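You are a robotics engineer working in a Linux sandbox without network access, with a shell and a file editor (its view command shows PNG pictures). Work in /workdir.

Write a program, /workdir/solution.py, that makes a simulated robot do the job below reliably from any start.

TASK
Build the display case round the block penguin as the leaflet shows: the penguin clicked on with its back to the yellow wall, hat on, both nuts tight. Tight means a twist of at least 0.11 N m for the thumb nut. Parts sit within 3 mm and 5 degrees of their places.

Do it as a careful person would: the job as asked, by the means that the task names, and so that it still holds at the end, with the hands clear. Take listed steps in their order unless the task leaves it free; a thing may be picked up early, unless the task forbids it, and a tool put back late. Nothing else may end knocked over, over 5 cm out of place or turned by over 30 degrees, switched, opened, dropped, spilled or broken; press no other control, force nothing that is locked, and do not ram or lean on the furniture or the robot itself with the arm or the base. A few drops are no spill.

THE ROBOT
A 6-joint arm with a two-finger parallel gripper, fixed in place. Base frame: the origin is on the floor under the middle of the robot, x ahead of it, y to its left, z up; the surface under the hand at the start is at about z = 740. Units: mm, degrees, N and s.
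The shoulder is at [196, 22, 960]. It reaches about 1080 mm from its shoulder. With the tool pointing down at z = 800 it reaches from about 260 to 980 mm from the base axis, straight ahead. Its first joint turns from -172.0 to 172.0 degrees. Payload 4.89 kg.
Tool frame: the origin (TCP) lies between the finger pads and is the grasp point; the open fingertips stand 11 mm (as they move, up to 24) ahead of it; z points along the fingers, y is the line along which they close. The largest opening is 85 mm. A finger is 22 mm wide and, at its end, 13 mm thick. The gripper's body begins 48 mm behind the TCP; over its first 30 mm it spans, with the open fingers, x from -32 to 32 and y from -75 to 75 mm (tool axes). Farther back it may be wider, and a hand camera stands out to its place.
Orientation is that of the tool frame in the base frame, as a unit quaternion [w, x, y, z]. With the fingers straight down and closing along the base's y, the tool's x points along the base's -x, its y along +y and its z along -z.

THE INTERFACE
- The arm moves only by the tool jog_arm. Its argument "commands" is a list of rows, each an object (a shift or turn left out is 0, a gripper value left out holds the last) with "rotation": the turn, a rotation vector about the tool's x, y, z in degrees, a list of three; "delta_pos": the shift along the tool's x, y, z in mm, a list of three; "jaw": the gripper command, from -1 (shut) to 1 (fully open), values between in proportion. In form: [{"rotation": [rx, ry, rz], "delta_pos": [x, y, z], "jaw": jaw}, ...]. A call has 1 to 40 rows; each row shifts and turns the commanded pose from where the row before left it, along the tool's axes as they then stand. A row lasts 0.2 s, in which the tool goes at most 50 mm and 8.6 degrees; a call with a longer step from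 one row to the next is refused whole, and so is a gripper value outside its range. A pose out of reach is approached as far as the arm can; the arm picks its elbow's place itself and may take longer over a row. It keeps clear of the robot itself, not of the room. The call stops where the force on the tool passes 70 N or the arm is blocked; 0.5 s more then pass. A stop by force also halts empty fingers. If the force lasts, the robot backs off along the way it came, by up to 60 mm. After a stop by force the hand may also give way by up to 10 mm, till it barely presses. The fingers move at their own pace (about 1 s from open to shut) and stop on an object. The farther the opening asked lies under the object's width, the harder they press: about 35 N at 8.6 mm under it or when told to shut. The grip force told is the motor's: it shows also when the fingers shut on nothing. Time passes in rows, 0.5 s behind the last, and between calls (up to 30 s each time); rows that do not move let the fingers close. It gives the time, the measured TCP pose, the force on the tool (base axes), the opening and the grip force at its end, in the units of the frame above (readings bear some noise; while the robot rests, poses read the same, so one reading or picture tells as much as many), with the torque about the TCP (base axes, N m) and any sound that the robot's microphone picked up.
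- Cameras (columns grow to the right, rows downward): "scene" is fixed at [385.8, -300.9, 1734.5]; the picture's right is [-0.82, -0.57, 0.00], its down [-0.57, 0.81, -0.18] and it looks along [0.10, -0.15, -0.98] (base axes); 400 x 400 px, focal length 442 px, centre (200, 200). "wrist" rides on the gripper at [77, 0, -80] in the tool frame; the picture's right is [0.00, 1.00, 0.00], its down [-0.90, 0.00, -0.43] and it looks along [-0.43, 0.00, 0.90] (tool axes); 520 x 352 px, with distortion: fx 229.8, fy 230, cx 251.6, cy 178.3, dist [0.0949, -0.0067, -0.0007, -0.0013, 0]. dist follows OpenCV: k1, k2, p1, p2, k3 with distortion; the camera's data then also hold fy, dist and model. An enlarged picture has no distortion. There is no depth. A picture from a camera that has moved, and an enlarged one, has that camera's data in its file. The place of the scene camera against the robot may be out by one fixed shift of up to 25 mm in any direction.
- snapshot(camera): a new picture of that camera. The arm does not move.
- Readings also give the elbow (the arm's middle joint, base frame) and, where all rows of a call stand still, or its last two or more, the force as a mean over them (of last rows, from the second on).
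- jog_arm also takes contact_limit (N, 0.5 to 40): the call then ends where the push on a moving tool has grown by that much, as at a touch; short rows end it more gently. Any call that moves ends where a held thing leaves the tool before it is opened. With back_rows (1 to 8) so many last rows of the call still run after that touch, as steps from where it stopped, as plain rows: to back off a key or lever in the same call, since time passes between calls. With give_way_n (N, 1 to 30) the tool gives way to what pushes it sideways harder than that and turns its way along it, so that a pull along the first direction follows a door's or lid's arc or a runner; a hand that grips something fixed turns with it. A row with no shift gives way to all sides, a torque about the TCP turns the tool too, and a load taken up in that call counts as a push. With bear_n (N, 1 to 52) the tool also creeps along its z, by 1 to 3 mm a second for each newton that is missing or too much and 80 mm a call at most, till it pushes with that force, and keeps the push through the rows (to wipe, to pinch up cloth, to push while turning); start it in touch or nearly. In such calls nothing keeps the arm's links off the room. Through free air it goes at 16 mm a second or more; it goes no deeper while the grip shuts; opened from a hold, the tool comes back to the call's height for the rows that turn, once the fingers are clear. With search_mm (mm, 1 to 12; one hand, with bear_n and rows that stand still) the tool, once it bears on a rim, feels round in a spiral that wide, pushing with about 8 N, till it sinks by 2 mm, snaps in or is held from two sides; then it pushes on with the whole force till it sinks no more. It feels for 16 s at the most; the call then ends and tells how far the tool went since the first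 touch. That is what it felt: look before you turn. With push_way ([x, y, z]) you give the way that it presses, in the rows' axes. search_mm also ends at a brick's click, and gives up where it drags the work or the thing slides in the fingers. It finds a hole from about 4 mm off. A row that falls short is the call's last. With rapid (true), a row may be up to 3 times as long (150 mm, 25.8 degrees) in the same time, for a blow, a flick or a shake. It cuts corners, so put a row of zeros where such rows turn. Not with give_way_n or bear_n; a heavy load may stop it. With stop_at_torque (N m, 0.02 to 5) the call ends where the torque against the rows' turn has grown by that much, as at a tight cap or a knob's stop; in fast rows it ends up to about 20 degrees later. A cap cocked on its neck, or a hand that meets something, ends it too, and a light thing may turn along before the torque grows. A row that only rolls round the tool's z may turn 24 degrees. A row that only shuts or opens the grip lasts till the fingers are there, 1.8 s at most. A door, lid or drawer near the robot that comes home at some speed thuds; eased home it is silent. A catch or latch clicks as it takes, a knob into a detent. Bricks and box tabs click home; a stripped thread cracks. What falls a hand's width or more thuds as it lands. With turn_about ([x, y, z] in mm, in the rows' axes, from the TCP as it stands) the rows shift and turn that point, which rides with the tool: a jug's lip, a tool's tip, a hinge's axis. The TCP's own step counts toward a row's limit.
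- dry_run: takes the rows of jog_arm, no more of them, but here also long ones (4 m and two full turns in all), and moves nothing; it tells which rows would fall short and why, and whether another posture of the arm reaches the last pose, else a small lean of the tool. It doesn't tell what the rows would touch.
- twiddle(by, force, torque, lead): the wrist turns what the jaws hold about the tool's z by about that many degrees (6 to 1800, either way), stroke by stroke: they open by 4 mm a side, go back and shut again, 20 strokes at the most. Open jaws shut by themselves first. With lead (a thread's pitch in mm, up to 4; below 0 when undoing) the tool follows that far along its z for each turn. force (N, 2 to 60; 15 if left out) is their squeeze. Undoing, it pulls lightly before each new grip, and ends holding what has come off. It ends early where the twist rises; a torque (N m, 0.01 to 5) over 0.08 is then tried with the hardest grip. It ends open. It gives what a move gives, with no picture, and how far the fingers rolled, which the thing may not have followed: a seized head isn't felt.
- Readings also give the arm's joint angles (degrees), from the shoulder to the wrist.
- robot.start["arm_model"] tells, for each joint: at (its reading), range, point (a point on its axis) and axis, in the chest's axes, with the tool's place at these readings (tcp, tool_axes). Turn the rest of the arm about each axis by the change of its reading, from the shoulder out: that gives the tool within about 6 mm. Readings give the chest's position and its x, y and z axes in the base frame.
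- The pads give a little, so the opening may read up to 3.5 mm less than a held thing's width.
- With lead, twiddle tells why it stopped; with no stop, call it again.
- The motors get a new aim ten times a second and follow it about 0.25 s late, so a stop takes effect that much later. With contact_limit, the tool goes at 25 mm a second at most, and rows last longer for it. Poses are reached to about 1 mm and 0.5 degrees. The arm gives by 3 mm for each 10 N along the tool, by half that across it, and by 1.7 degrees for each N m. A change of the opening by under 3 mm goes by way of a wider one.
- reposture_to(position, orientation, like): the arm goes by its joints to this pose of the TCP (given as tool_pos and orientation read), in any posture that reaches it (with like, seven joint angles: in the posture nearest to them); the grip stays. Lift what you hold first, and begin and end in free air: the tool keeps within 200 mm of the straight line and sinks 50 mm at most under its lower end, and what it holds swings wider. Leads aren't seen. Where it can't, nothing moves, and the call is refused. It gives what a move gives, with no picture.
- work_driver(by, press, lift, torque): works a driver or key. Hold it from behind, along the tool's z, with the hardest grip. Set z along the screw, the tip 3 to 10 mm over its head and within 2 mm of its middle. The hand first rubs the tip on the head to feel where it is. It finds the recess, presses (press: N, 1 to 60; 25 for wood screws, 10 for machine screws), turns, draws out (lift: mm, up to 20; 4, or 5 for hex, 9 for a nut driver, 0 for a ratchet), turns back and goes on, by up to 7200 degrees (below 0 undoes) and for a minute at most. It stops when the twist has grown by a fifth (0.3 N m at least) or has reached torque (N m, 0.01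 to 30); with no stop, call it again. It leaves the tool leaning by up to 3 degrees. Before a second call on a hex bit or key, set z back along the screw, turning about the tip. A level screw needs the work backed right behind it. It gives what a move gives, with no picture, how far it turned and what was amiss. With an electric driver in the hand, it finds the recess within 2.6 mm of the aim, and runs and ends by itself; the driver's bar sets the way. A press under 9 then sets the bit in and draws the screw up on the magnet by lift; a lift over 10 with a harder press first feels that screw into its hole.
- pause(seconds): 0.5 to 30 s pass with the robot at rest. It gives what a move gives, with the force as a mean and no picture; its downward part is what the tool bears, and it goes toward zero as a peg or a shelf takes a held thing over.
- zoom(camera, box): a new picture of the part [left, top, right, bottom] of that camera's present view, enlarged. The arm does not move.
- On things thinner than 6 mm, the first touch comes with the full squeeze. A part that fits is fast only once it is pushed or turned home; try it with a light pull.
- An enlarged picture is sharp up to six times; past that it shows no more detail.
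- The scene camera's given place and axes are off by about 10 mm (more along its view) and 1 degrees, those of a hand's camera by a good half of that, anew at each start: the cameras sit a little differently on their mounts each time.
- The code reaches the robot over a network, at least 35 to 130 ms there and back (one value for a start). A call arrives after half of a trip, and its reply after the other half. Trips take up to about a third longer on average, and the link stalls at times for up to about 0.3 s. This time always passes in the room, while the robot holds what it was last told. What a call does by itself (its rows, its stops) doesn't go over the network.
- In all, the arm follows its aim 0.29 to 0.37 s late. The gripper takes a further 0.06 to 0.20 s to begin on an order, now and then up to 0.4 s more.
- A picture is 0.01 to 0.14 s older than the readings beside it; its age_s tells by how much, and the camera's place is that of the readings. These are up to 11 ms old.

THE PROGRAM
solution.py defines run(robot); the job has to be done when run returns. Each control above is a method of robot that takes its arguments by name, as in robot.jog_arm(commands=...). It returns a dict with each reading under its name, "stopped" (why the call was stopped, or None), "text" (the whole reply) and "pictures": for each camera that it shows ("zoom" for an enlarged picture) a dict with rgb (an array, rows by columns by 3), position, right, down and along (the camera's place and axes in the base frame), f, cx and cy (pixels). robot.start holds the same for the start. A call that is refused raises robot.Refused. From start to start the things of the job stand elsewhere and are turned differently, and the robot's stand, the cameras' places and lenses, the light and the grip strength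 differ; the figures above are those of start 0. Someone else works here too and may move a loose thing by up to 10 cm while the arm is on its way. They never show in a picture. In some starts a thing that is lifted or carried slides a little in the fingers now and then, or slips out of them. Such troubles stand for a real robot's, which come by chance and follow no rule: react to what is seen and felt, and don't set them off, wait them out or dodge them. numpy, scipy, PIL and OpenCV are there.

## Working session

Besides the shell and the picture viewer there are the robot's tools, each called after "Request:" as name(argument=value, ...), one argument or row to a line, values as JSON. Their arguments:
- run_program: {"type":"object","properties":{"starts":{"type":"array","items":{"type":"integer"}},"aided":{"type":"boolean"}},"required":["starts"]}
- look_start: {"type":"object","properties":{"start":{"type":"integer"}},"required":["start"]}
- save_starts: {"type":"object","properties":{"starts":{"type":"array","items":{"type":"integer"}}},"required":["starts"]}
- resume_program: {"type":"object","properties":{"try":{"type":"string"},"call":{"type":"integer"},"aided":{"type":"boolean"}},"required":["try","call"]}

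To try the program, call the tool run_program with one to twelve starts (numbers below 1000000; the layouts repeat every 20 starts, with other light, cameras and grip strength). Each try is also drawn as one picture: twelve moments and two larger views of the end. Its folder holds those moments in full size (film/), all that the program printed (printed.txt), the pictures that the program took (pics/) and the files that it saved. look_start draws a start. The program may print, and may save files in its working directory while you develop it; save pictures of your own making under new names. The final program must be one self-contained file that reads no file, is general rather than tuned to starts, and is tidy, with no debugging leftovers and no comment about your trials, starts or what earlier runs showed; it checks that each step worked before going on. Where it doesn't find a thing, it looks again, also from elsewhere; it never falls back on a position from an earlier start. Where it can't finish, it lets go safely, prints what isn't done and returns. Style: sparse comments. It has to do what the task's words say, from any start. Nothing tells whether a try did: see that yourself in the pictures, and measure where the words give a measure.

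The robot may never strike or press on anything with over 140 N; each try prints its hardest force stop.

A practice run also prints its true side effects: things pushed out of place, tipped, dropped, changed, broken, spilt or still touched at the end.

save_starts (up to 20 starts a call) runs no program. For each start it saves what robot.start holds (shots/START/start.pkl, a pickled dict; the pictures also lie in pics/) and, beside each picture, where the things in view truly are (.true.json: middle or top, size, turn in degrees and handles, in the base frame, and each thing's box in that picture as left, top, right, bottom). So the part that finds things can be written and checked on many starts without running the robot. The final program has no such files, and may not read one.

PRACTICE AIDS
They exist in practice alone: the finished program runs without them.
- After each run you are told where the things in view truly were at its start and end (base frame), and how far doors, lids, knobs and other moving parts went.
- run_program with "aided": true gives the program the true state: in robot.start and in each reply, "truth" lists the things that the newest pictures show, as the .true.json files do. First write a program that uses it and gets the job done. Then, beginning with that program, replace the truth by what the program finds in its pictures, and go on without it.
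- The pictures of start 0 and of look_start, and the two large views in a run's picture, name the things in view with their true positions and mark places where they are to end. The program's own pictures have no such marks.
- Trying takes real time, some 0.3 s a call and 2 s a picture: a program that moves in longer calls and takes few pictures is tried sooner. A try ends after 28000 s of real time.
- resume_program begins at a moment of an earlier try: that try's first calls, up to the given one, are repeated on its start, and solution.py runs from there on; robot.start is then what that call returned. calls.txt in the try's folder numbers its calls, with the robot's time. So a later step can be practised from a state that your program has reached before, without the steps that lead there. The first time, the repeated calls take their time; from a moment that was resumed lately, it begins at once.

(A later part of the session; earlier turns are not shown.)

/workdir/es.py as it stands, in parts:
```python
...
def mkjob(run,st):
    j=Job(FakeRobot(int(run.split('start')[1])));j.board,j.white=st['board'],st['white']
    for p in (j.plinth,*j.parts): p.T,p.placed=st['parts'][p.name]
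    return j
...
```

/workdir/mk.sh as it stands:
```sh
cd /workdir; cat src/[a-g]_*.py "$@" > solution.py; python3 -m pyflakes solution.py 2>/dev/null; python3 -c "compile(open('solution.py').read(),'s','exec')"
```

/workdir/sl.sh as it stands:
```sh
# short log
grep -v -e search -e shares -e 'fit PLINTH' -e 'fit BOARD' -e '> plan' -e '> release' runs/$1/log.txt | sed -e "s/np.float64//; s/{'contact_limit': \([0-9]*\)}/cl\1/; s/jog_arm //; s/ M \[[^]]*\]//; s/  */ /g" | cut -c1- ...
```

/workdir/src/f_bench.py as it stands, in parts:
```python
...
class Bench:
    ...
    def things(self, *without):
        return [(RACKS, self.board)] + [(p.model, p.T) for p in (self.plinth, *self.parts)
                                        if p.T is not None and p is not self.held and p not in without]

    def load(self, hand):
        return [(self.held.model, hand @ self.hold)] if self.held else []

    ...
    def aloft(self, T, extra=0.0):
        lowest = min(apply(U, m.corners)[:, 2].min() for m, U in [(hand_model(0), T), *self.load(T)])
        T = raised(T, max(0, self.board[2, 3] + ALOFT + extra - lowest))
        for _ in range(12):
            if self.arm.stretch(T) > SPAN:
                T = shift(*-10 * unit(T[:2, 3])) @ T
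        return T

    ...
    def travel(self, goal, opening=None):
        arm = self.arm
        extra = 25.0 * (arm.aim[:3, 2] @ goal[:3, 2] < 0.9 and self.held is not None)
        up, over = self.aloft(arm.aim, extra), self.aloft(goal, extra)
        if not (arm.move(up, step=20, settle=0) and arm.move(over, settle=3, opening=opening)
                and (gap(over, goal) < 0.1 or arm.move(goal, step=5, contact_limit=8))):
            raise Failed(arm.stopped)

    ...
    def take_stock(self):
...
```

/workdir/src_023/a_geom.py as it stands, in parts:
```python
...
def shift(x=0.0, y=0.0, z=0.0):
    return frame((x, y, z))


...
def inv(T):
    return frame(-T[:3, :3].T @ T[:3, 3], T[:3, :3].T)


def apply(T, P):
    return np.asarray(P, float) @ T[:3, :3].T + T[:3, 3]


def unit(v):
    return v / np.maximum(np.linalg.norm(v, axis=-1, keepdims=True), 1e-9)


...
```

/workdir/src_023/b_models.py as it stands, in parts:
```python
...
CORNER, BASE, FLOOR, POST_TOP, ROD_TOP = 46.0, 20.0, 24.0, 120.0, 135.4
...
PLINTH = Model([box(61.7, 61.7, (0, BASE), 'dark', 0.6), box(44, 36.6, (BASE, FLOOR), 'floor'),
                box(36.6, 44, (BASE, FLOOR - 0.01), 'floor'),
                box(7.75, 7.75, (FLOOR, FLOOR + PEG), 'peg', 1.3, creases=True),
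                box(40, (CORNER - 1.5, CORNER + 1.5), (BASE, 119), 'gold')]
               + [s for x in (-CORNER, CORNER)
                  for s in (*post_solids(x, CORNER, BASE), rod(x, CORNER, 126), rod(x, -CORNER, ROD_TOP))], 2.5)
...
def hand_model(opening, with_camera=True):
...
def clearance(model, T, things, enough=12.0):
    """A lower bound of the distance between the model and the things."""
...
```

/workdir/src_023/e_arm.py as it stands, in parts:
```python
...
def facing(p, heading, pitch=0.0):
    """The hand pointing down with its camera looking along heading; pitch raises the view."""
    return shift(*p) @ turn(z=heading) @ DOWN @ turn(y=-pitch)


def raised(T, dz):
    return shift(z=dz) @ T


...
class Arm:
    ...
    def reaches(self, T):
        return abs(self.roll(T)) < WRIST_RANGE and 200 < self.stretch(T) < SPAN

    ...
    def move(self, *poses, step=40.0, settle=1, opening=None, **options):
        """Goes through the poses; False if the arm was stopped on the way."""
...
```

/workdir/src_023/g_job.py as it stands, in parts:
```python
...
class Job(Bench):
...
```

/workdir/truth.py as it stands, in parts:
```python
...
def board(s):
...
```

Request:
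run_program(
  starts=[30,31,32],
  aided=true,
)

```text
start 30: the program ran to its end; ended at 832 s after 378 calls; force stops 0; side effects: none; picture: runs/024_start30/film.png
truly, at the start (base frame, mm): case plinth middle [481.0, -509.0, 815.0], turned -135.0 degrees; corner post middle [315.0, -612.0, 798.0], turned -135.0 degrees; corner post middle [265.0, -661.0, 798.0], turned -135.0 degrees; acrylic pane middle [584.0, -330.0, 797.0], turned -135.0 degrees; acrylic pane middle [623.0, -369.0, 797.0], turned -135.0 degrees; acrylic pane middle [662.0, -408.0, 797.0], turned -135.0 degrees; case lid middle [383.0, -728.0, 761.0], turned -175.0 degrees; block penguin middle [535.0, -638.0, 786.0], turned -121.0 degrees; red bobble hat middle [742.0, -483.0, 760.0], turned -57.0 degrees; thumb nut middle [354.0, -531.0, 755.0], turned 19.0 degrees; thumb nut middle [629.0, -491.0, 755.0], turned -95.0 degrees; folded yellow t-shirt middle [152.0, -866.0, 771.0], turned -134.0 degrees; case work board middle [520.0, -548.0, 754.0], turned -135.0 degrees; folded yellow t-shirt middle [162.0, -870.0, 750.0], turned -136.0 degrees
truly, at the end (base frame, mm): case plinth middle [481.0, -509.0, 815.0], turned -135.0 degrees; corner post middle [482.0, -443.0, 818.0], turned -47.0 degrees; corner post middle [416.0, -509.0, 818.0], turned -41.0 degrees; acrylic pane middle [449.0, -542.0, 817.0], turned -46.0 degrees; acrylic pane middle [448.0, -476.0, 817.0], turned -136.0 degrees; case lid middle [482.0, -509.0, 881.0], turned -135.0 degrees; block penguin middle [479.0, -506.0, 811.0], turned -135.0 degrees; thumb nut middle [355.0, -531.0, 755.0], turned 19.0 degrees; thumb nut middle [630.0, -491.0, 755.0], turned -95.0 degrees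; case work board middle [520.0, -548.0, 754.0], turned -135.0 degrees; folded yellow t-shirt middle [162.0, -870.0, 750.0], turned -136.0 degrees; folded yellow t-shirt middle [152.0, -866.0, 771.0], turned -134.0 degrees
hat: the hat is no longer where it was
left nut: the hand met something beside the left nut
left nut: the hand met something beside the left nut
left nut: the hand met something beside the left nut
left nut: the hand met something beside the left nut
Stopped: the left nut could not be fitted. Not done: left nut, right nut
cpu 160 wall 1018 pics 103

start 31: the program ran to its end; ended at 1235 s after 485 calls; force stops 0; side effects: none; picture: runs/024_start31/film.png
truly, at the start (base frame, mm): case plinth middle [642.0, -348.0, 815.0], turned 130.0 degrees; corner post middle [395.0, -384.0, 798.0], turned -136.0 degrees; corner post middle [345.0, -432.0, 798.0], turned -136.0 degrees; acrylic pane middle [671.0, -108.0, 797.0], turned -136.0 degrees; acrylic pane middle [709.0, -148.0, 797.0], turned -136.0 degrees; acrylic pane middle [747.0, -187.0, 797.0], turned -136.0 degrees; case lid middle [410.0, -513.0, 761.0], turned 5.0 degrees; block penguin middle [469.0, -329.0, 786.0], turned -38.0 degrees; red bobble hat middle [567.0, -482.0, 760.0], turned 122.0 degrees; thumb nut middle [516.0, -206.0, 755.0], turned 133.0 degrees; thumb nut middle [649.0, -84.0, 755.0], turned -125.0 degrees; folded yellow t-shirt middle [223.0, -654.0, 771.0], turned -134.0 degrees; folded yellow t-shirt middle [233.0, -658.0, 750.0], turned -136.0 degrees; crumpled yellow t-shirt middle [425.0, -832.0, 773.0]
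truly, at the end (base frame, mm): case plinth middle [643.0, -349.0, 815.0], turned 130.0 degrees; corner post middle [648.0, -284.0, 818.0], turned -50.0 degrees; acrylic pane middle [612.0, -314.0, 817.0], turned 40.0 degrees; case lid middle [643.0, -349.0, 881.0], turned -50.0 degrees; thumb nut middle [708.0, -354.0, 880.0], turned -71.0 degrees; thumb nut middle [649.0, -85.0, 755.0], turned -125.0 degrees; folded yellow t-shirt middle [223.0, -654.0, 771.0], turned -134.0 degrees; case work board middle [602.0, -325.0, 754.0], turned -136.0 degrees; folded yellow t-shirt middle [233.0, -658.0, 750.0], turned -136.0 degrees; crumpled yellow t-shirt middle [425.0, -832.0, 773.0]; case leaflet middle [830.0, -553.0, 873.0], turned -125.0 degrees
penguin: the penguin would not lift
lid: stopped in row 10: the held thing left the tool; the commanded pose is now the measured one
left nut: the left nut is no longer where it was
left nut: the left nut did not take the thread
left nut: the left nut was not found
Stopped: the left nut could not be fitted. Not done: left nut, right nut
cpu 276 wall 1588 pics 140

start 32: the program ran to its end; ended at 1097 s after 411 calls; force stops 0; side effects: none; picture: runs/024_start32/film.png
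truly, at the start (base frame, mm): case plinth middle [557.0, -423.0, 815.0], turned 43.0 degrees; corner post middle [391.0, -546.0, 798.0], turned -135.0 degrees; corner post middle [342.0, -595.0, 798.0], turned -135.0 degrees; acrylic pane middle [659.0, -262.0, 797.0], turned -135.0 degrees; acrylic pane middle [698.0, -300.0, 797.0], turned -135.0 degrees; acrylic pane middle [737.0, -339.0, 797.0], turned -135.0 degrees; case lid middle [643.0, -568.0, 761.0], turned 64.0 degrees; block penguin middle [293.0, -536.0, 782.0], turned -143.0 degrees; red bobble hat middle [721.0, -203.0, 760.0], turned 8.0 degrees; thumb nut middle [711.0, -423.0, 755.0], turned -78.0 degrees; thumb nut middle [778.0, -243.0, 755.0], turned -164.0 degrees; case work board middle [596.0, -480.0, 754.0], turned -135.0 degrees
truly, at the end (base frame, mm): case plinth middle [557.0, -423.0, 815.0], turned 43.0 degrees; corner post middle [555.0, -488.0, 818.0], turned -47.0 degrees; acrylic pane middle [523.0, -454.0, 817.0], turned -47.0 degrees; case lid middle [557.0, -423.0, 881.0], turned 43.0 degrees; thumb nut middle [711.0, -423.0, 755.0], turned -78.0 degrees; thumb nut middle [554.0, -488.0, 880.0], turned 149.0 degrees; folded yellow t-shirt middle [223.0, -795.0, 771.0], turned -134.0 degrees; folded yellow t-shirt middle [233.0, -799.0, 750.0], turned -136.0 degrees; case work board middle [596.0, -480.0, 754.0], turned -135.0 degrees; case leaflet middle [769.0, -743.0, 873.0], turned -142.0 degrees; crumpled yellow t-shirt middle [425.0, -973.0, 773.0]
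left nut: the left nut did not take the thread
left nut: the left nut was not found
Stopped: the left nut could not be fitted. Not done: left nut, right nut
cpu 214 wall 1355 pics 119
```

```bash
cd /workdir; python3 sm.py 024 | cut -c1-420; cat ed_post.txt | cut -c1-250
```

```text
== 024_start30 ['camera p=[-3.32 12.57  6.01] r=[-0.19 -0.08 -0.05] True']
 SURVEY[12] SURVEY[33]
 [33] penguin: m72 m71 P75 P75 h74 h83 h84 (L12 snap) I84
 [65] hat: m63!f026(0.2 1.6 0.2 t0) m63!f027(0.2 1.6 0.2 t0) P0!f028(16.2 -46.4 0.2 t0) **[75] pick the hat is no longer where it was** RECOVER[75] EXAMINE[76] m0!f029(16.2 -46.4 -0.1 t0) m17!f030(19.2 -17.7 -3.1 t21) SURVEY[91] EXAMINE[91] m58 m58 {9.1 open 51 at [-0. -2. 29.] lean 8} P55 P71 h66 h66 h68 (L12 - snap) I76
 [124] left post: m89 P98 P96 h94 h97 h96 (L4) I91
 [158] right post: m93 P95 P93 h99 h99 h98 (L4) (L4) (L4) I90
 [196] left pane: m95 P93 P87 h87!f069(1.0 1.3 0.6 t0) h90 h91 (L4) I94!f075(-0.4 1.7 0.6 t0)
 [230] right pane: m93 P94 P96 h92!f079(1.0 1.4 0.1 t-0) h88 h90 (L4) I94
 [264] front pane: m91 P96 P92 h89<0 -0 -3 -0 -0 0>!f090(-0.1 0.5 -3.8 t0) h94<0 0 2 -0 -0 0> h92<-0 -0 2 -0 0 0> (L4) I92
 [298] lid: m95 P96 P81 h90 h88 h90 (L8) I88
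 [330] left nut: m86 P90 (L6) **[341] pick the hand met something beside the left nut** RECOVER[341] EXAMINE[342] m84 P89 (L6) **[353] pick the hand met something beside the left nut** RECOVER[353] EXAMINE[354] m82 P88 (L6) **[365] pick the hand met something beside the left nut** RECOVER[365] EXAMINE[366] m82 P89 (L6) **[377] pick the hand met something beside the left nut** RECOVER[377]
== 024_start31 ['camera p=[-1.73  1.61  6.59] r=[-0.32 -0.25  0.01] True']
 SURVEY[12] SURVEY[33]
 [33] penguin: m71 m71 P75 P86 (L15 stopped in row 8: the held thing left the tool; the commanded pose is now the measured one) **[47] pick the penguin would not lift** RECOVER[47] SURVEY[57] EXAMINE[57] m70 m71 P72 P86 h93 h89<-0 -0 -3 0 0 0> (L12 snap) I90
 [87] hat: m58 m59 P57 P67 h70 h68 h67 (L12 - snap) I78!f039(1.3 -1.0 0.1 t0)
 [120] left post: m87 P96 P99 h96 h99 (L4) I86
 [152] right post: m92 P98 P99 h99 h98 h97 (L4) I88
 [186] left pane: m95 P95 P96 h94 h92 h91 (L4) I99
 [220] right pane: m92 P100 P99 h95 h97!f078(1.2 -1.1 1.1 t0) (L4) I87
 [252] front pane: m94 P99 P96 h95<0 -0 -5 -0 -0 -0> h96 h95 h93 (L4) I94
 [288] lid: m89 P94 P89 ( stopped in row 10: the held thing left the tool; the commanded pose is now the measured one thud) **[304] insert stopped in row 10: the held thing left the tool; the commanded pose is now the measured one** RECOVER[304] SURVEY[313] EXAMINE[313] m72 m72 P94 P81 h92 h95 h94 (L8) I93
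 [345] left nut: m92 P5!f110(28.0 83.7 0.6 t0) **[355] pick the left nut is no longer where it was** RECOVER[355] EXAMINE[356] m0!f111(26.1 83.7 0.4 t0) m0!f112(25.7 83.4 0.4 t0) SURVEY[371] EXAMINE[371] m87 P93 P85 h92!f117(0.9 -1.4 6.9 t0) h92!f119(0.5 -1.5 6.9 t0) (L8) (L5) h98!f121(1.0 -1.2 6.9 t0) h90!f123(0.7 -1.6 6.9 t0) (L8) (L5) h100!f125(0.9 -0.9 6.9 t0) (L5) h98!f126(1.2 -1.1 0.6 t0)!f127(1.0 -0.8 6.9 t0) 
== 024_start32 ['camera p=[ 1.13 -1.26 -3.39] r=[-0.45  0.35 -0.51] True']
 SURVEY[12] SURVEY[33]
 [33] penguin: m27!f014(-1.4 -1.0 -4.4 t-13) m71!f015(1.6 -0.2 -0.4 t-0) P75 P84 h90 h96 h96 h97 (L12 snap) I80
 [67] hat: m60!f028(1.7 0.7 -0.5 t0) m60!f029(1.7 0.7 -0.5 t0) {7.5 open 51 at [11. -0. 29.] lean 16} P74 P60 h81 h83 h81 (L12 snap) I82!f039(2.0 0.5 1.3 t0)
 [99] left post: m93 P96 P95 h88 h90 I90
 [131] right post: m90 P96 P95 h98 h94 (L4) I93
 [163] left pane: m91 P98 P96 h100 h97 (L4) I97
 [195] right pane: m97 P94 P83 h97 h96 h93 h95 (L4) I87
 [231] front pane: m92 P95 P94 h96 h93 h99 (L4) I99
 [265] lid: m96 P91 P89 h92 h91 (L8) I97
 [295] left nut: m81 P87 P87 h92!f104(1.3 0.0 6.2 t0) h95!f105(1.8 0.0 -0.4 t-1)!f106(1.4 0.0 6.2 t0) (L8) (L5) h100!f108(1.0 1.0 6.2 t0) (L5) h100!f110(0.7 1.0 6.2 t0)!f111(0.7 0.9 6.2 t0) h100!f113(0.5 1.1 6.2 t0) (L8) (L5) h97!f115(1.5 0.8 6.2 t0) h97!f117(1.3 0.8 6.2 t0) h93!f118(1.6 0.8 -0.3 t0)!f119(1.4 1.1 6.2 t0) (L4) tw1090 tw900 tw201T **[340] tighten the left nut did not take the thread** RECOVER[340] SURV
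start3 37 left post | 0.85:e5>0.91/763:e1 0.82:e7>0.91/759:e1 0.78:e3>0.91/760:e1 0.76:e18>0.74/602:e10 | best 0 tilt 0/0 6+34s
start3 44 right post | 0.83:e6>0.90/580:e1 0.82:e4>0.89/575:e1 0.78:e3>0.95/802:e1 0.73:e8>0.94/801:e1 | best 2 tilt 0/0 5+43s
start4 37 left post | 0.77:e17>0.92/854:e0 0.76:e2>0.92/851:e0 0.76:e14>0.93/857:e0 0.75:e19>0.75/696:e20 | best 2 tilt 0/0 7+69s
start4 44 right post | 0.88:e10>0.87/643:e1 0.87:e4>0.88/647:e1 0.85:e29>0.60/445:e25 0.84:e35>0.56/480:e41 | best 1 tilt 87/87 12+31s
start5 33 left post | 0.82:e3>0.97/854:e1 0.80:e2>0.97/860:e1 0.75:e23>0.76/671:e5 0.74:e18>0.97/855:e1 | best 1 tilt 90/90 8+25s
start5 40 right post | 0.76:e4>0.90/782:e2 0.76:e5>0.90/782:e2 0.65:e34>0.70/607:e28 0.63:e15>0.82/716:e7 | best 0 tilt 81/81 10+32s
start8 37 left post | 0.82:e2>0.97/894:e1 0.79:e3>0.97/892:e1 0.79:e8>0.97/894:e1 0.79:e17>0.98/897:e1 | best 3 tilt 0/0 8+47s
start8 44 right post | 0.72:e4>0.94/882:e1 0.71:e5>0.94/884:e1 0.70:e7>0.88/811:e0 0.69:e6>0.88/810:e0 | best 1 tilt 0/0 8+50s
```

```bash
cd /workdir && sh sl.sh 024_start32 330 | grep -A26 'examine left nut' | head -40; sh sl.sh 024_start30 250 | grep -A12 'examine left nut' | head -14
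```

```text
[295 674s] > examine left nut
[301 684s] f100 measure NUT v [82, 83] 0.81 n166 d [-2.3 -1.3 2.6 0. -0. 1.9] at [ 778.9 -243.5 746.5] yaw -10.7 tilt 0.0 ERR [-0.1 -0.5 -1.4] low -1.5 yaw 3 tilt 0
[301 684s] grasp merit 12.3 open 40 at [ 0. 0. 28.] lean 0
[301 684s] < plan cpu 20.1
[301 684s] > pick left nut
[303 708s] {} -> None [778.9, -243.1, 943.9] F [0.61, -0.07, 0.28] w 40.0 0.1 
[305 715s] f101 fit NUT v [84] 0.87 n89 d [ 0.3 0.1 -0. 0. 0. -0. ] at [ 779.3 -243.5 746.5] yaw -10.7 tilt 0.0 ERR [ 0.3 -0.5 -1.4] low -1.5 yaw 3 tilt 0
[307 719s] {} -> None [780.6, -244.3, 773.9] F [-0.07, -0.01, 0.35] w 21.4 20.7 
[308 719s] f102 fit NUT v [85] 0.87 n52 d [-0.4 0.1 -0. 0. 0. -0. ] at [ 779.5 -244.1 746.4] yaw -10.8 tilt 0.1 ERR [ 0.5 -0.1 -1.6] low -1.6 yaw -7 tilt 0
[309 722s] > insert left nut
[313 730s] f103 check_hold NUT v [86] 0.92 n55 d [ 0. 0.1 -0. 0. -0. -0. ] at [ 556.6 -486.8 907.9] yaw -16.4 tilt 0.4 ERR [ 0.6 0.2 -1.1] low -1.1 yaw -7 tilt 0
[313 730s] f104 fit CLOSED v [86] 0.73 n262 d [ 0.3 0.2 -0. 0. 0. -0. ] at [ 557.8 -422.3 746.2] yaw 43.4 tilt 0.0 ERR [ 0.8 -0.3 4.7] low -1.8 yaw 0 tilt 0
[315 734s] f105 check_hold NUT v [87] 0.95 n57 d [-0. 0. -0. -0. -0. -0.] at [ 556.3 -487.3 886.1] yaw -16.4 tilt 0.3 ERR [ 1.3 -0.3 -1.9] low -1.0 yaw -7 tilt 1
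[315 734s] f106 fit CLOSED v [87] 0.74 n251 d [ 0.2 -0.1 -0. 0. 0. -0. ] at [ 557.9 -422.3 746.2] yaw 43.4 tilt 0.0 ERR [ 0.9 -0.3 4.7] low -1.8 yaw 0 tilt 0
[317 739s] cl8 -> TOUCH [557.3, -488.1, 903.7] F [1.8, -0.7, -2.1] w 21.4 20.6 
[318 740s] cl5 -> TOUCH [556.8, -488.2, 903.8] F [0.6, -2.3, -1.0] w 21.4 20.8 
[319 740s] f107 check_hold NUT v [88] 1.00 n58 d [-0. 0. -0.1 0. -0. -0. ] at [ 555.8 -487.6 876.2] yaw -16.4 tilt 0.3 ERR [ 0.7 0.4 -1.8] low -1.9 yaw -7 tilt 0
[319 740s] f108 fit CLOSED v [88] 0.72 n251 d [-0.3 0.3 0. 0. 0. -0.3] at [ 557.5 -422.3 746.2] yaw 43.1 tilt 0.0 ERR [0.5 0.7 4.7] low -1.8 yaw 0 tilt 0
[320 742s] cl5 -> TOUCH [556.5, -488.0, 904.3] F [0.1, -0.3, -0.5] w 21.4 20.9 
[321 742s] f109 check_hold NUT v [89] 1.00 n58 d [ 0. -0. -0. -0. -0. 0.] at [ 555.3 -487.4 876.6] yaw -16.9 tilt 0.2 ERR [ 0.3 -0.5 -1.4] low -1.5 yaw -7 tilt 0
[321 742s] f110 fit CLOSED v [89] 0.69 n241 d [-0.3 0.1 0. 0. 0. -0.3] at [ 557.2 -422.3 746.2] yaw 42.8 tilt 0.0 ERR [0.2 0.7 4.7] low -1.8 yaw -0 tilt 0
[321 742s] f111 fit CLOSED v [89] 0.70 n242 d [-0.3 0.1 0. 0. 0. -0.3] at [ 557.2 -422.4 746.2] yaw 42.8 tilt 0.0 ERR [0.2 0.6 4.7] low -1.8 yaw -0 tilt 0
[323 745s] f112 check_hold NUT v [90] 1.00 n60 d [ 0. -0. -0. -0. -0. -0.] at [ 554.8 -487.3 885.7] yaw -16.9 tilt 0.4 ERR [ 0.9 -0.3 -1.3] low -1.4 yaw -7 tilt 1
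[323 745s] f113 fit CLOSED v [90] 0.71 n242 d [-0. 0.2 0. 0. 0. 0.1] at [ 557. -422.2 746.2] yaw 42.9 tilt 0.0 ERR [-0. 0.8 4.7] low -1.8 yaw -0 tilt 0
[325 750s] cl8 -> TOUCH [555.9, -488.4, 903.7] F [0.3, 1.0, -0.9] w 21.4 20.5 
[326 751s] cl5 -> TOUCH [556.0, -488.4, 903.8] F [-0.2, 0.2, -0.5] w 21.4 20.9 
[327 751s] f114 check_hold NUT v [91] 0.97 n58 d [-0. 0. -0.1 0. -0. 0. ] at [ 554.8 -488.1 876.3] yaw -17.4 tilt 0.3 ERR [ 0.9 -0. -1.7] low -1.8 yaw -7 tilt 0
--
[350 939s] > examine left nut
[356 959s] f135 measure NUT v [100, 101] 0.11 n18 d [-4.5 3.6 -1.1 -1.5 -0.2 0. ] at [ 213.2 -667. 752.9] yaw 13.9 tilt 88.5 ERR [-339.1 -185.8 -126.9] low -131.3 yaw -0 tilt 0
[356 959s] f136 measure NUT v [100, 101] 0.28 n46 d [ -1.4 -0.5 14.4 3.5 130.5 11.8] at [ 215.4 -681.4 752.8] yaw 145.1 tilt 83.6 ERR [-334.6 -187.7 -126.5] low -131.1 yaw -4 tilt 0
[356 959s] < examine cpu 5.0
[365 977s] > survey left nut
[365 977s] plinth [ 427. -313. 737.] -27 0 ERR [-129.7 110.3 -10.1] low -10.8 yaw -70 tilt 0
[365 977s] left nut [ 231. -697. 750.] -18 0 ERR [-322.6 -209.3 -137.2] low -137.2 yaw -2 tilt 0
[365 977s] right nut [ 713. -423. 746.] 2 0 ERR [ 1.9 0.4 -1.7] low -1.7 yaw 5 tilt 0
[365 977s] < survey cpu 11.5
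[365 977s] > examine left nut
[371 998s] f137 measure NUT v [105, 106] 0.15 n26 d [-2.8 3.6 1.8 -1.8 -0.4 -0. ] at [ 227.6 -699.8 748.1] yaw -17.6 tilt 1.8 ERR [-326.5 -212. -138.9] low -139.2 yaw -2 tilt 0
[371 998s] f138 measure NUT v [105, 106] 0.31 n51 d [ -15.4 -12.6 -1.3 -24.2 100.3 -125.9] at [ 216.7 -683.2 749.1] yaw 138.3 tilt 75.9 ERR [-332.7 -190.1 -132.6] low -138.1 yaw 4 tilt 0
[330 721s] > examine left nut
[336 730s] f109 measure NUT v [92, 93] 0.86 n175 d [-0.5 -1.1 0.5 0. 0. -1. ] at [ 354.1 -530.4 746.8] yaw 11.7 tilt 0.0 ERR [-0.9 0.6 -1.2] low -1.2 yaw -7 tilt 0
[336 730s] grasp merit 12.8 open 40 at [ 0. 0. 28.] lean 0
[336 730s] > pick left nut
[338 739s] {} -> None [352.3, -531.8, 945.6] F [-0.06, -0.09, 0.02] w 40.7 0.0 
[340 746s] f110 fit NUT v [94] 0.90 n92 d [ 0.5 0.2 0. -0. 0. 0. ] at [ 354.6 -530.2 746.8] yaw 11.7 tilt 0.0 ERR [-0.4 0.8 -1.2] low -1.2 yaw -7 tilt 0
[341 748s] cl6 -> TOUCH [353.8, -531.5, 789.4] F [0.0, 1.3, 2.1] w 40.7 0.0 
[341 748s] < FAILED pick the hand met something beside the left nut
[341 748s] > recover left nut
[342 751s] > examine left nut
[344 755s] {} -> None [345.6, -532.6, 946.0] F [-0.37, -0.06, 0.3] w 85.1 0.2 
[348 760s] f111 measure NUT v [95, 96] 0.84 n171 d [-0.1 -0.4 -0.4 -0. -0. -0.7] at [ 354.6 -530.6 746.4] yaw 11.0 tilt 0.0 ERR [-0.4 0.4 -1.6] low -1.6 yaw 7 tilt 0
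[348 760s] grasp merit 12.8 open 40 at [ 0. 0. 28.] lean 0
[348 760s] > pick left nut
```

```bash
cd /workdir && sh sl.sh 024_start30 250 | grep 'TOUCH' | tail -4; sh sl.sh 024_start32 420 | grep -A12 '> tighten' | head -14;  sh sl.sh 024_start31 420 | grep -B22 -A12 '> tighten' | grep -v 'fit CLOSED' | cut -c1-330; ls runs/024_start30/film
```

```text
[341 748s] cl6 -> TOUCH [353.8, -531.5, 789.4] F [0.0, 1.3, 2.1] w 40.7 0.0 
[353 775s] cl6 -> TOUCH [355.3, -531.3, 789.5] F [0.1, 0.4, 0.4] w 39.6 0.1 
[365 801s] cl6 -> TOUCH [352.4, -532.1, 789.1] F [-0.4, -0.1, 0.7] w 40.0 0.1 
[377 829s] cl6 -> TOUCH [354.1, -531.2, 789.7] F [-0.4, -0.2, 1.2] w 40.8 0.1 
[332 759s] > tighten left nut
[333 824s] twiddle {'by': 1200, 'force': 15, 'torque': 0.17, 'lead': 1.5} -> None [554.2, -487.9, 901.9] F [-0.12, -0.07, -0.02] w 32.6 0.1 {'fingers rolled': 1090.0, 'strokes': 7}
[334 824s] f120 fit NUT v [94] 0.77 n79 d [-0.7 0.6 0.8 -0. -0. -0. ] at [ 553.6 -487.3 872. ] yaw 42.9 tilt 0.0 ERR [-0.4 0.7 -3. ] low -3.0 yaw 2 tilt 0
[334 824s] f121 fit NUT v [94] 0.76 n78 d [-0.6 0.5 -2.1 -0. -0. -0. ] at [ 553.7 -487.3 872.1] yaw 42.9 tilt 0.0 ERR [-0.3 0.7 -2.8] low -2.9 yaw 2 tilt 0
[334 824s] f122 fit NUT v [94] 0.64 n65 d [-0.3 0.2 -4.6 -0. 0. -0. ] at [ 554.2 -487.3 872.6] yaw 42.9 tilt 0.0 ERR [ 0.2 0.7 -2.4] low -2.4 yaw 2 tilt 0
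[334 824s] f123 fit NUT v [94] 0.35 n36 d [-0. 0.4 4. -0. -0. -0. ] at [ 554.2 -487. 884.2] yaw 42.9 tilt 0.0 ERR [0.2 1. 9.2] low 9.2 yaw 2 tilt 0
[334 824s] f124 fit NUT v [94] 0.33 n34 d [ 0. 0.2 1.3 -0. -0. -0. ] at [ 554.4 -487.1 884.5] yaw 42.9 tilt 0.0 ERR [0.4 0.9 9.6] low 9.5 yaw 2 tilt 0
[336 888s] twiddle {'by': 1200, 'force': 15, 'torque': 0.17, 'lead': 1.5} -> None [553.8, -487.7, 899.0] F [0.32, -0.6, 0.01] w 32.6 0.1 {'fingers rolled': 900.0, 'strokes': 6}
[337 888s] f125 fit NUT v [95] 0.76 n78 d [-0.5 0.6 -1.1 -0. -0. -0. ] at [ 553.7 -487.2 870.1] yaw 42.9 tilt 0.0 ERR [-0.3 0.8 -2.9] low -2.9 yaw 3 tilt 0
[337 888s] f126 fit NUT v [95] 0.75 n77 d [-0.5 0.4 -3.9 -0. -0. -0. ] at [ 553.9 -487.2 870.3] yaw 42.9 tilt 0.0 ERR [-0.1 0.8 -2.7] low -2.7 yaw 3 tilt 0
[337 888s] f127 fit NUT v [95] 0.53 n54 d [-0.2 -0.3 -5.3 0. -0. -0. ] at [ 554.5 -487.6 871.9] yaw 42.9 tilt 0.0 ERR [ 0.5 0.4 -1.1] low -1.1 yaw 3 tilt 0
[337 888s] f128 fit NUT v [95] 0.29 n30 d [-0.4 0.2 2.4 0. -0. 0. ] at [ 554.1 -487.4 882.5] yaw 42.9 tilt 0.0 ERR [0.1 0.6 9.6] low 9.5 yaw 3 tilt 0
[337 888s] f129 fit NUT v [95] 0.28 n29 d [-0.3 -0. -0.3 0. -0. 0. ] at [ 554.3 -487.4 882.9] yaw 42.9 tilt 0.0 ERR [0.3 0.6 9.9] low 9.9 yaw 3 tilt 0
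[385 870s] > insert left nut
[389 877s] f116 check_hold NUT v [108] 0.92 n55 d [ 0. 0. -0. 0. -0. 0.] at [ 707.1 -355.5 910.7] yaw -79.6 tilt 0.2 ERR [ 0.1 -1.5 -0.3] low -0.4 yaw 7 tilt 0
[391 880s] f118 check_hold NUT v [109] 0.92 n55 d [-0. 0. -0.1 0. 0. -0. ] at [ 707.1 -354.2 885.6] yaw -79.6 tilt 0.2 ERR [ 0.1 -1.2 -1.3] low -0.4 yaw 7 tilt 0
[393 885s] cl8 -> TOUCH [707.6, -353.8, 905.5] F [0.5, 0.5, -1.1] w 21.2 40.8 
[394 886s] cl5 -> TOUCH [707.5, -354.0, 905.9] F [0.3, -1.0, -0.8] w 21.2 40.9 
[395 886s] f120 check_hold NUT v [110] 0.98 n59 d [-0. -0. -0. -0. -0. -0.] at [ 707.6 -354. 876.9] yaw -79.6 tilt 0.2 ERR [ 0.6 -1. -1.1] low -1.1 yaw 7 tilt 0
[397 888s] f122 check_hold NUT v [111] 0.90 n54 d [ 0. 0. 0. 0. -0. -0.] at [ 706.5 -355.2 886.7] yaw -79.6 tilt 0.3 ERR [ 0.5 -1.2 -0.3] low -0.4 yaw 7 tilt 0
[399 893s] cl8 -> TOUCH [707.6, -354.8, 905.5] F [1.2, 0.8, -1.2] w 21.2 40.7 
[400 894s] cl5 -> TOUCH [707.5, -355.1, 905.5] F [2.3, 0.2, -1.2] w 21.2 40.9 
[401 894s] f124 check_hold NUT v [112] 1.00 n60 d [-0. -0. -0.1 -0. 0. -0. ] at [ 707.7 -355.4 876.6] yaw -79.6 tilt 0.3 ERR [ 0.7 -1.3 -1.4] low -1.4 yaw 7 tilt 0
[402 896s] cl5 -> TOUCH [707.7, -355.2, 906.1] F [-0.4, 0.3, -0.4] w 21.2 40.9 
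[403 896s] f126 check_hold NUT v [113] 0.98 n59 d [-0. -0. -0. 0. -0. -0.] at [ 707.7 -355.5 877.1] yaw -79.6 tilt 0.3 ERR [ 0.7 -1.4 -0.9] low -0.9 yaw 7 tilt 0
[405 898s] f128 check_hold NUT v [114] 0.92 n55 d [ 0. -0. 0.1 0. -0. 0. ] at [ 706.3 -356.6 885.8] yaw -80.1 tilt 0.2 ERR [ 0.3 -1.6 -1.1] low -0.2 yaw -7 tilt 1
[406 901s] cl4 -> TOUCH [707.1, -356.1, 909.7] F [1.1, 1.0, 0.3] w 21.2 40.6 
[406 901s] < insert cpu 3.7
[406 901s] > tighten left nut
[407 964s] twiddle {'by': 1200, 'force': 15, 'torque': 0.17, 'lead': 1.5} -> None [707.4, -354.1, 908.8] F [-0.1, 0.08, -0.1] w 32.2 0.1 {'fingers rolled': 1030.0, 'strokes': 7}
[408 964s] f130 fit NUT v [115] 0.92 n94 d [ 0.3 -1.1 3.6 0. 0. 0. ] at [ 707.5 -355. 875.4] yaw 130.0 tilt 0.0 ERR [ 0.5 -1. -0.5] low -0.6 yaw 3 tilt 0
[408 964s] f131 fit NUT v [115] 0.92 n94 d [ 0.2 -1.2 0.7 0. 0. 0. ] at [ 707.6 -355. 875.5] yaw 130.0 tilt 0.0 ERR [ 0.6 -1. -0.4] low -0.5 yaw 3 tilt 0
[408 964s] f132 fit NUT v [115] 0.92 n94 d [ 0.2 -1.2 -2.2 0. 0. 0. ] at [ 707.7 -355. 875.6] yaw 130.0 tilt 0.0 ERR [ 0.7 -1. -0.4] low -0.4 yaw 3 tilt 0
[408 964s] f133 fit NUT v [115] 0.93 n95 d [ 0.1 -1.2 -5.1 0. 0. 0. ] at [ 707.8 -355. 875.7] yaw 130.0 tilt 0.0 ERR [ 0.8 -1. -0.2] low -0.3 yaw 3 tilt 0
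[408 964s] f134 fit NUT v [115] 0.29 n30 d [ 0.6 -0.4 2. 0. 0. 0. ] at [ 706.8 -355.2 885.9] yaw 130.0 tilt 0.0 ERR [-0.2 -1.2 9.9] low 9.9 yaw 3 tilt 0
[410 1027s] twiddle {'by': 1200, 'force': 15, 'torque': 0.17, 'lead': 1.5} -> None [706.5, -354.0, 898.6] F [0.19, 0.17, -0.08] w 32.0 0.1 {'fingers rolled': 890.0, 'strokes': 6}
[411 1027s] f135 fit NUT v [116] 0.92 n94 d [ 0.5 -1.3 1.5 0. 0. 0. ] at [ 707.6 -354.7 873.4] yaw 130.0 tilt 0.0 ERR [ 0.6 -0.7 -0.6] low -0.6 yaw -7 tilt 0
[411 1027s] f136 fit NUT v [116] 0.93 n95 d [ 0.5 -1.4 -1.4 0. 0. 0. ] at [ 707.7 -354.7 873.5] yaw 130.0 tilt 0.0 ERR [ 0.7 -0.7 -0.5] low -0.5 yaw -7 tilt 0
[411 1027s] f137 fit NUT v [116] 0.92 n94 d [ 0.4 -1.4 -4.3 0. 0. 0. ] at [ 707.7 -354.7 873.6] yaw 130.0 tilt 0.0 ERR [ 0.7 -0.7 -0.4] low -0.4 yaw -7 tilt 0
[411 1027s] f138 fit NUT v [116] 0.24 n25 d [ 0.9 -0.5 1.1 0. 0. 0. ] at [ 706.7 -354.9 882. ] yaw 130.0 tilt 0.0 ERR [-0.3 -0.9 8. ] low 8.0 yaw -7 tilt 0
[411 1027s] f139 fit NUT v [116] 0.31 n32 d [ 0.5 -0.5 0.4 0. 0. 0. ] at [ 706.9 -355.2 884.3] yaw 130.0 tilt 0.0 ERR [-0.1 -1.2 10.3] low 10.3 yaw -7 tilt 0
00_0s.png
01_35s.png
02_62s.png
03_126s.png
04_167s.png
05_212s.png
06_269s.png
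07_337s.png
08_427s.png
09_560s.png
10_693s.png
11_832s.png
```

View /workdir/runs/024_start30/film.png

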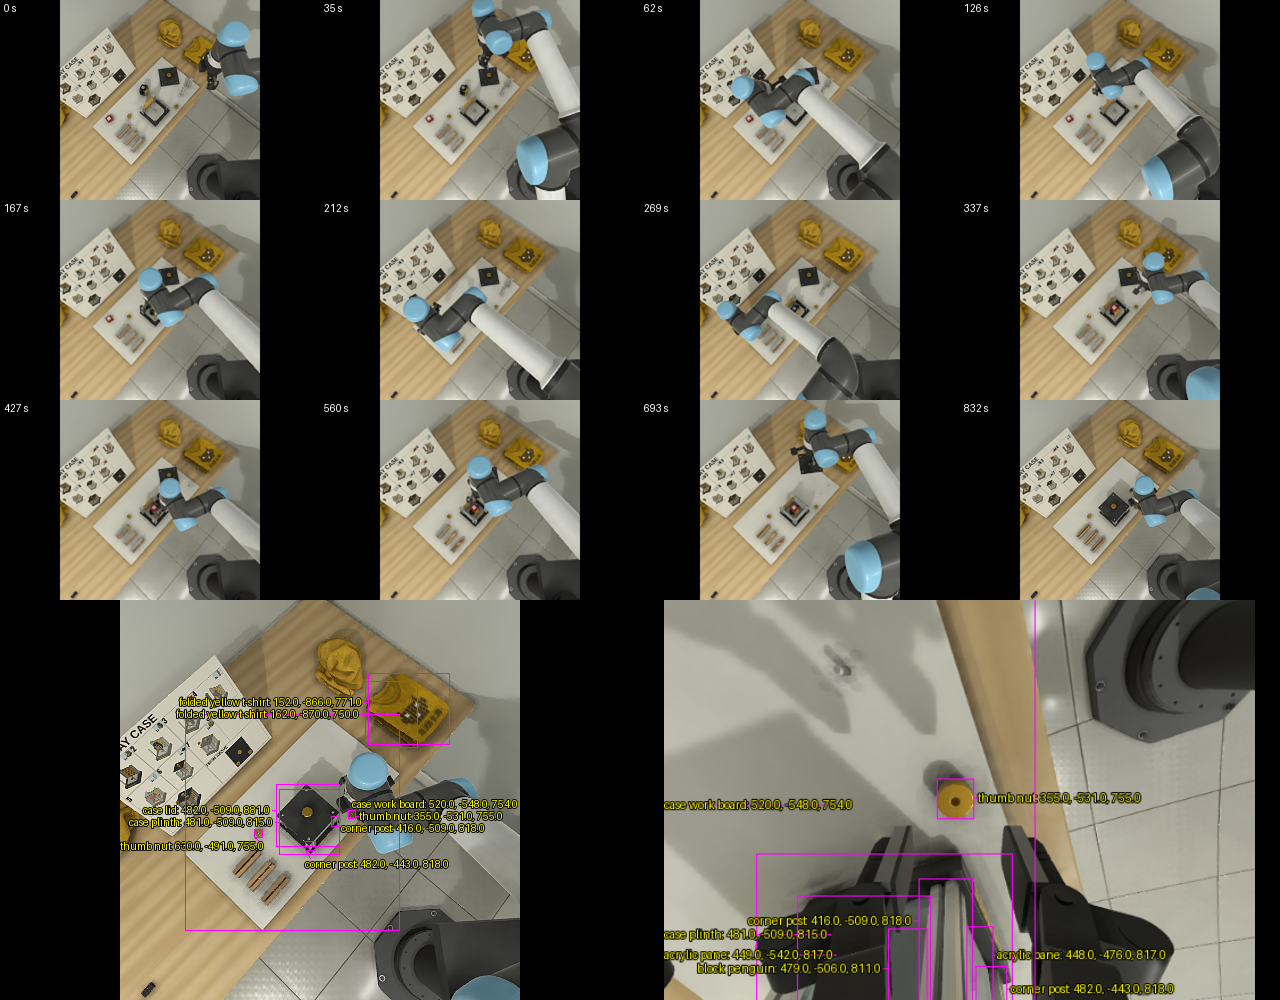

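```bash
cd /workdir && export OMP_NUM_THREADS=1 && cat > e20.py <<'E'
from es import *
run='024_start30'
st=pickle.load(open(sorted(glob.glob(f'runs/{run}/s*.pkl'))[-1],'rb'));j=mkjob(run,st)
for i in (94,97,100,103):
    d=pickle.load(open(f'runs/{run}/v{i:03d}.pkl','rb'));H=d['at'].copy();H[2,3]=789.4
    P=apply(inv(H)@j.plinth.T,np.array([[58,-58,125],[46,-46,135.4],[0,0,147],[61,-61,20],[58,0,125],[0,-58,125]]))
    print(H[:3,3],P.round(0).tolist(), clearance(hand_model(40),H,j.things(),30))
E
python3 e20.py; sh sl.sh 024_start32 520 | grep -A3 'strokes.: [12345]' | cut -c1-520; sh sl.sh 024_start31 520 | grep twiddle
```

```text
[ 353.8 -530.5  789.4] [[-50.0, -1.0, -82.0], [-65.0, -9.0, -93.0], [-123.0, -38.0, -104.0], [-47.0, 1.0, 23.0], [-68.0, -56.0, -82.0], [-105.0, 17.0, -82.0]] 8.686936440593492
[ 356.5 -532.1  789.4] [[-49.0, 3.0, -82.0], [-64.0, -5.0, -92.0], [-123.0, -33.0, -104.0], [-45.0, 5.0, 23.0], [-68.0, -52.0, -82.0], [-104.0, 22.0, -82.0]] 6.3467180586194125
[ 354.  -532.4  789.4] [[-51.0, 3.0, -82.0], [-67.0, -4.0, -92.0], [-126.0, -32.0, -104.0], [-47.0, 5.0, 23.0], [-71.0, -52.0, -82.0], [-106.0, 23.0, -82.0]] 7.054121096503918
[ 355.  -530.1  789.4] [[-49.0, 2.0, -82.0], [-64.0, -5.0, -93.0], [-124.0, -32.0, -104.0], [-46.0, 4.0, 23.0], [-69.0, -53.0, -82.0], [-103.0, 22.0, -83.0]] 8.554737817566746
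[339 923s] twiddle {'by': 1200, 'force': 15, 'torque': 0.17, 'lead': 1.5} -> the twist at the wrist rose to the torque asked for [554.2, -488.0, 900.3] F [0.11, -0.27, -0.21] w 32.6 0.0 {'fingers rolled': 201.0, 'strokes': 4}
[340 923s] f130 fit NUT v [96] 0.50 n51 d [-0.3 -0.5 0.9 0. -0. -0. ] at [ 554.6 -487.8 872.1] yaw 42.9 tilt 0.0 ERR [ 0.6 0.2 -0.8] low -0.9 yaw -1 tilt 0
[340 923s] f131 fit NUT v [96] 0.45 n46 d [-0.3 -0.1 -1.3 -0. -0. -0. ] at [ 554.4 -487.5 872.9] yaw 42.9 tilt 0.0 ERR [ 0.4 0.5 -0.1] low -0.1 yaw -1 tilt 0
[340 923s] f132 fit NUT v [96] 0.41 n42 d [-0.3 0.1 -3.8 -0. -0. -0. ] at [ 554.2 -487.3 873.3] yaw 42.9 tilt 0.0 ERR [0.2 0.7 0.4] low 0.3 yaw -1 tilt 0
[407 964s] twiddle {'by': 1200, 'force': 15, 'torque': 0.17, 'lead': 1.5} -> None [707.4, -354.1, 908.8] F [-0.1, 0.08, -0.1] w 32.2 0.1 {'fingers rolled': 1030.0, 'strokes': 7}
[410 1027s] twiddle {'by': 1200, 'force': 15, 'torque': 0.17, 'lead': 1.5} -> None [706.5, -354.0, 898.6] F [0.19, 0.17, -0.08] w 32.0 0.1 {'fingers rolled': 890.0, 'strokes': 6}
[413 1074s] twiddle {'by': 1200, 'force': 15, 'torque': 0.17, 'lead': 1.5} -> the twist at the wrist rose to the torque asked for [707.6, -353.9, 901.8] F [0.02, -0.01, 0.13] w 32.3 0.1 {'fingers rolled': 383.0, 'strokes': 5}
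```

View /workdir/runs/024_start30/film/11_832s.png

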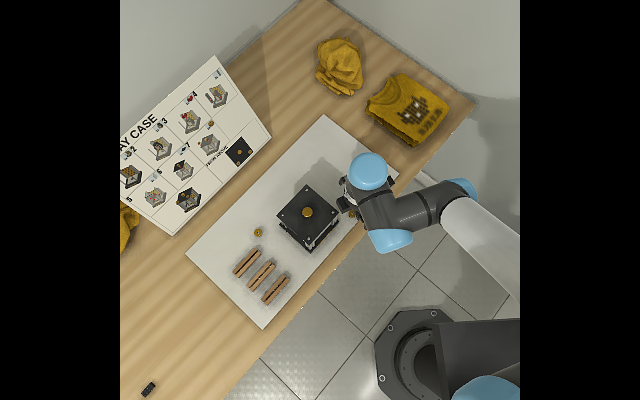

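```bash
cd /workdir && for r in runs/018*; do echo $r; grep -e twiddle -B4 $r/log.txt | grep -e twiddle -e TOUCH -e 'changed by' | sed -e "s/np.float64//; s/ M \[[^]]*\]//; s/  */ /g" | cut -c1-260; done | head -40; ls runs/024_start31/*NUT* | tail -22 | head -8
```

```text
runs/018_start23
[339 767s] jog_arm {'contact_limit': 4} -> TOUCH [686.0, -517.6, 904.4] F [0.4, -0.7, 0.6] w 22.8 27.6 
[340 829s] twiddle {'by': 900, 'force': 15, 'torque': 0.17, 'lead': 1.5} -> None [685.7, -517.0, 902.3] F [0.01, 0.22, -0.03] w 34.4 0.1 {'fingers rolled': 900.0, 'strokes': 7}
[343 896s] twiddle {'by': 900, 'force': 15, 'torque': 0.17, 'lead': 1.5} -> None [685.2, -517.0, 900.2] F [0.09, 0.19, -0.05] w 32.3 0.1 {'fingers rolled': 900.0, 'strokes': 7}
[346 934s] twiddle {'by': 900, 'force': 15, 'torque': 0.17, 'lead': 1.5} -> the twist at the wrist rose to the torque asked for [685.2, -516.6, 899.8] F [0.04, -0.19, -0.17] w 32.3 0.0 {'fingers rolled': 359.0, 'strokes': 5}
[379 1013s] jog_arm {'contact_limit': 4} -> TOUCH [681.1, -425.6, 908.9] F [-0.3, -0.1, 1.1] w 21.0 28.1 
[380 1077s] twiddle {'by': 900, 'force': 15, 'torque': 0.17, 'lead': 1.5} -> None [681.5, -425.5, 907.0] F [-0.19, 0.02, 0.04] w 32.4 0.2 {'fingers rolled': 900.0, 'strokes': 7}
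[383 1143s] twiddle {'by': 900, 'force': 15, 'torque': 0.17, 'lead': 1.5} -> None [681.2, -425.1, 898.2] F [-0.07, -0.01, -0.03] w 32.4 0.1 {'fingers rolled': 900.0, 'strokes': 7}
[386 1193s] twiddle {'by': 900, 'force': 15, 'torque': 0.17, 'lead': 1.5} -> the twist at the wrist rose to the torque asked for [680.7, -424.8, 899.7] F [0.01, 0.12, 0.08] w 32.4 0.1 {'fingers rolled': 529.0, 'strokes': 6}
runs/018_start26
[322 716s] jog_arm {'contact_limit': 4} -> TOUCH [579.5, -370.3, 908.7] F [0.8, -1.5, -0.7] w 21.3 33.7 
[323 779s] twiddle {'by': 900, 'force': 15, 'torque': 0.17, 'lead': 1.5} -> None [579.5, -370.3, 907.8] F [-0.29, 0.02, 0.1] w 32.5 0.0 {'fingers rolled': 900.0, 'strokes': 7}
[326 845s] twiddle {'by': 900, 'force': 15, 'torque': 0.17, 'lead': 1.5} -> None [579.0, -370.1, 899.5] F [0.04, -0.25, -0.03] w 32.5 0.0 {'fingers rolled': 900.0, 'strokes': 7}
[329 895s] twiddle {'by': 900, 'force': 15, 'torque': 0.17, 'lead': 1.5} -> the twist at the wrist rose to the torque asked for [579.0, -370.0, 900.0] F [-0.02, 0.02, 0.18] w 32.5 0.0 {'fingers rolled': 532.0, 'strokes': 6}
[386 1031s] jog_arm {'contact_limit': 4} -> TOUCH [507.5, -427.9, 905.1] F [-0.9, 0.2, 0.0] w 21.3 33.3 
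[387 1095s] twiddle {'by': 900, 'force': 15, 'torque': 0.17, 'lead': 1.5} -> None [506.0, -425.7, 904.4] F [-0.1, -0.01, 0.04] w 32.3 0.1 {'fingers rolled': 900.0, 'strokes': 7}
[390 1159s] twiddle {'by': 900, 'force': 15, 'torque': 0.17, 'lead': 1.5} -> None [505.8, -425.0, 899.2] F [0.01, -0.12, 0.23] w 32.3 0.1 {'fingers rolled': 900.0, 'strokes': 7}
[393 1198s] twiddle {'by': 900, 'force': 15, 'torque': 0.17, 'lead': 1.5} -> the twist at the wrist rose to the torque asked for [505.5, -425.0, 900.1] F [0.17, 0.03, -0.14] w 32.3 0.0 {'fingers rolled': 390.0, 'strokes': 5}
runs/024_start31/f131_NUT.jpg
runs/024_start31/f132_NUT.jpg
runs/024_start31/f133_NUT.jpg
runs/024_start31/f134_NUT.jpg
runs/024_start31/f135_NUT.jpg
runs/024_start31/f136_NUT.jpg
runs/024_start31/f137_NUT.jpg
runs/024_start31/f138_NUT.jpg
```

```bash
cd /workdir && cat > t12.py <<'E'

def _run(robot):
    job = Job(robot); arm = job.arm
    job.take_stock()
    best = None
    for x in (-CORNER, CORNER):
        out = unit(job.plinth.T[:3, :3] @ [x, -CORNER, 0])
        rod_at = apply(job.plinth.T, [x, -CORNER, ROD_TOP])
        room = min(clearance(PLINTH, shift(*rod_at[:2], job.board[2, 3]) @ shift(*out * 70), job.things(job.plinth), 60), 60)
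        print(x, room)
        if best is None or room > best[0]: best = room, out, rod_at
    _, out, rod_at = best
    heading = np.degrees(np.arctan2(out[1], out[0]))
    for phi, r in ((0, 36), (0, 44), (0, 50), (0, 57), (0, 65), (0, 75), (20, 50), (20, 65), (-20, 50), (-20, 65), (40, 50), (-40, 50), (40, 62), (-40, 62)):
        for flip in (0,):
            T = facing(rod_at + out * r, heading + phi + 180)
            if apply(inv(T), rod_at)[0] > 0: T = facing(rod_at + out * r, heading + phi)
            if not arm.reaches(T): print('no reach', phi, r); continue
            job.travel(raised(T, -20), 40)
            ok = arm.move(raised(T, -107), step=4, contact_limit=4)
            print(phi, r, 'free' if ok else 'TOUCH', apply(inv(arm.at), rod_at).round(1))
            arm.move(raised(T, -20), step=10)
    arm.move(job.aloft(arm.aim, 60))
    for way in ([0, 1, 0], [1, 0, 0]):
        scene = robot.start['pictures']['scene']
    robot.snapshot(camera='scene')
E
sh mk.sh dbg.py t12.py
```

```text
(no output)
```

Request:
run_program(
  starts=[30],
  aided=true,
)

```text
start 30: the program ran to its end; ended at 314 s after 105 calls; force stops 0; side effects: none; picture: runs/025_start30/film.png
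truly, at the start (base frame, mm): case plinth middle [481.0, -509.0, 815.0], turned -135.0 degrees; corner post middle [315.0, -612.0, 798.0], turned -135.0 degrees; corner post middle [265.0, -661.0, 798.0], turned -135.0 degrees; acrylic pane middle [584.0, -330.0, 797.0], turned -135.0 degrees; acrylic pane middle [623.0, -369.0, 797.0], turned -135.0 degrees; acrylic pane middle [662.0, -408.0, 797.0], turned -135.0 degrees; case lid middle [383.0, -728.0, 761.0], turned -175.0 degrees; block penguin middle [535.0, -638.0, 786.0], turned -121.0 degrees; red bobble hat middle [742.0, -483.0, 760.0], turned -57.0 degrees; thumb nut middle [354.0, -531.0, 755.0], turned 19.0 degrees; thumb nut middle [629.0, -491.0, 755.0], turned -95.0 degrees; folded yellow t-shirt middle [152.0, -866.0, 771.0], turned -134.0 degrees; case work board middle [520.0, -548.0, 754.0], turned -135.0 degrees; folded yellow t-shirt middle [162.0, -870.0, 750.0], turned -136.0 degrees
truly, at the end (base frame, mm): case plinth middle [481.0, -509.0, 815.0], turned -135.0 degrees; corner post middle [315.0, -612.0, 798.0], turned -135.0 degrees; corner post middle [265.0, -661.0, 798.0], turned -135.0 degrees; acrylic pane middle [584.0, -330.0, 797.0], turned -135.0 degrees; acrylic pane middle [623.0, -369.0, 797.0], turned -135.0 degrees; acrylic pane middle [662.0, -408.0, 797.0], turned -135.0 degrees; case lid middle [383.0, -728.0, 761.0], turned -175.0 degrees; block penguin middle [535.0, -638.0, 786.0], turned -121.0 degrees; red bobble hat middle [742.0, -483.0, 760.0], turned -57.0 degrees; thumb nut middle [354.0, -531.0, 755.0], turned 19.0 degrees; thumb nut middle [629.0, -491.0, 755.0], turned -95.0 degrees; case work board middle [520.0, -548.0, 754.0], turned -135.0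 degrees
-46.0 0.6624195941415394
46.0 -9.640744180503335
0 36 TOUCH [-36.2  -0.6 -82.3]
0 44 TOUCH [-43.9  -1.  -82.5]
0 50 TOUCH [-49.8   1.5 -82.3]
0 57 free [ -57.2   -0.  -107.7]
0 65 free [ -65.5   -1.4 -108.4]
0 75 free [ -74.7   -1.4 -108.4]
20 50 TOUCH [-46.1 -17.7 -82.5]
20 65 free [ -62.   -22.6 -106.3]
-20 50 TOUCH [-48.7  17.4 -82.3]
-20 65 free [ -59.9   21.7 -108.5]
40 50 TOUCH [ -38.2  -31.6 -103. ]
-40 50 TOUCH [ -38.3   32.  -102.8]
40 62 free [ -47.4  -39.  -107.4]
-40 62 free [ -46.    38.9 -107.7]
cpu 44 wall 248 pics 11
```

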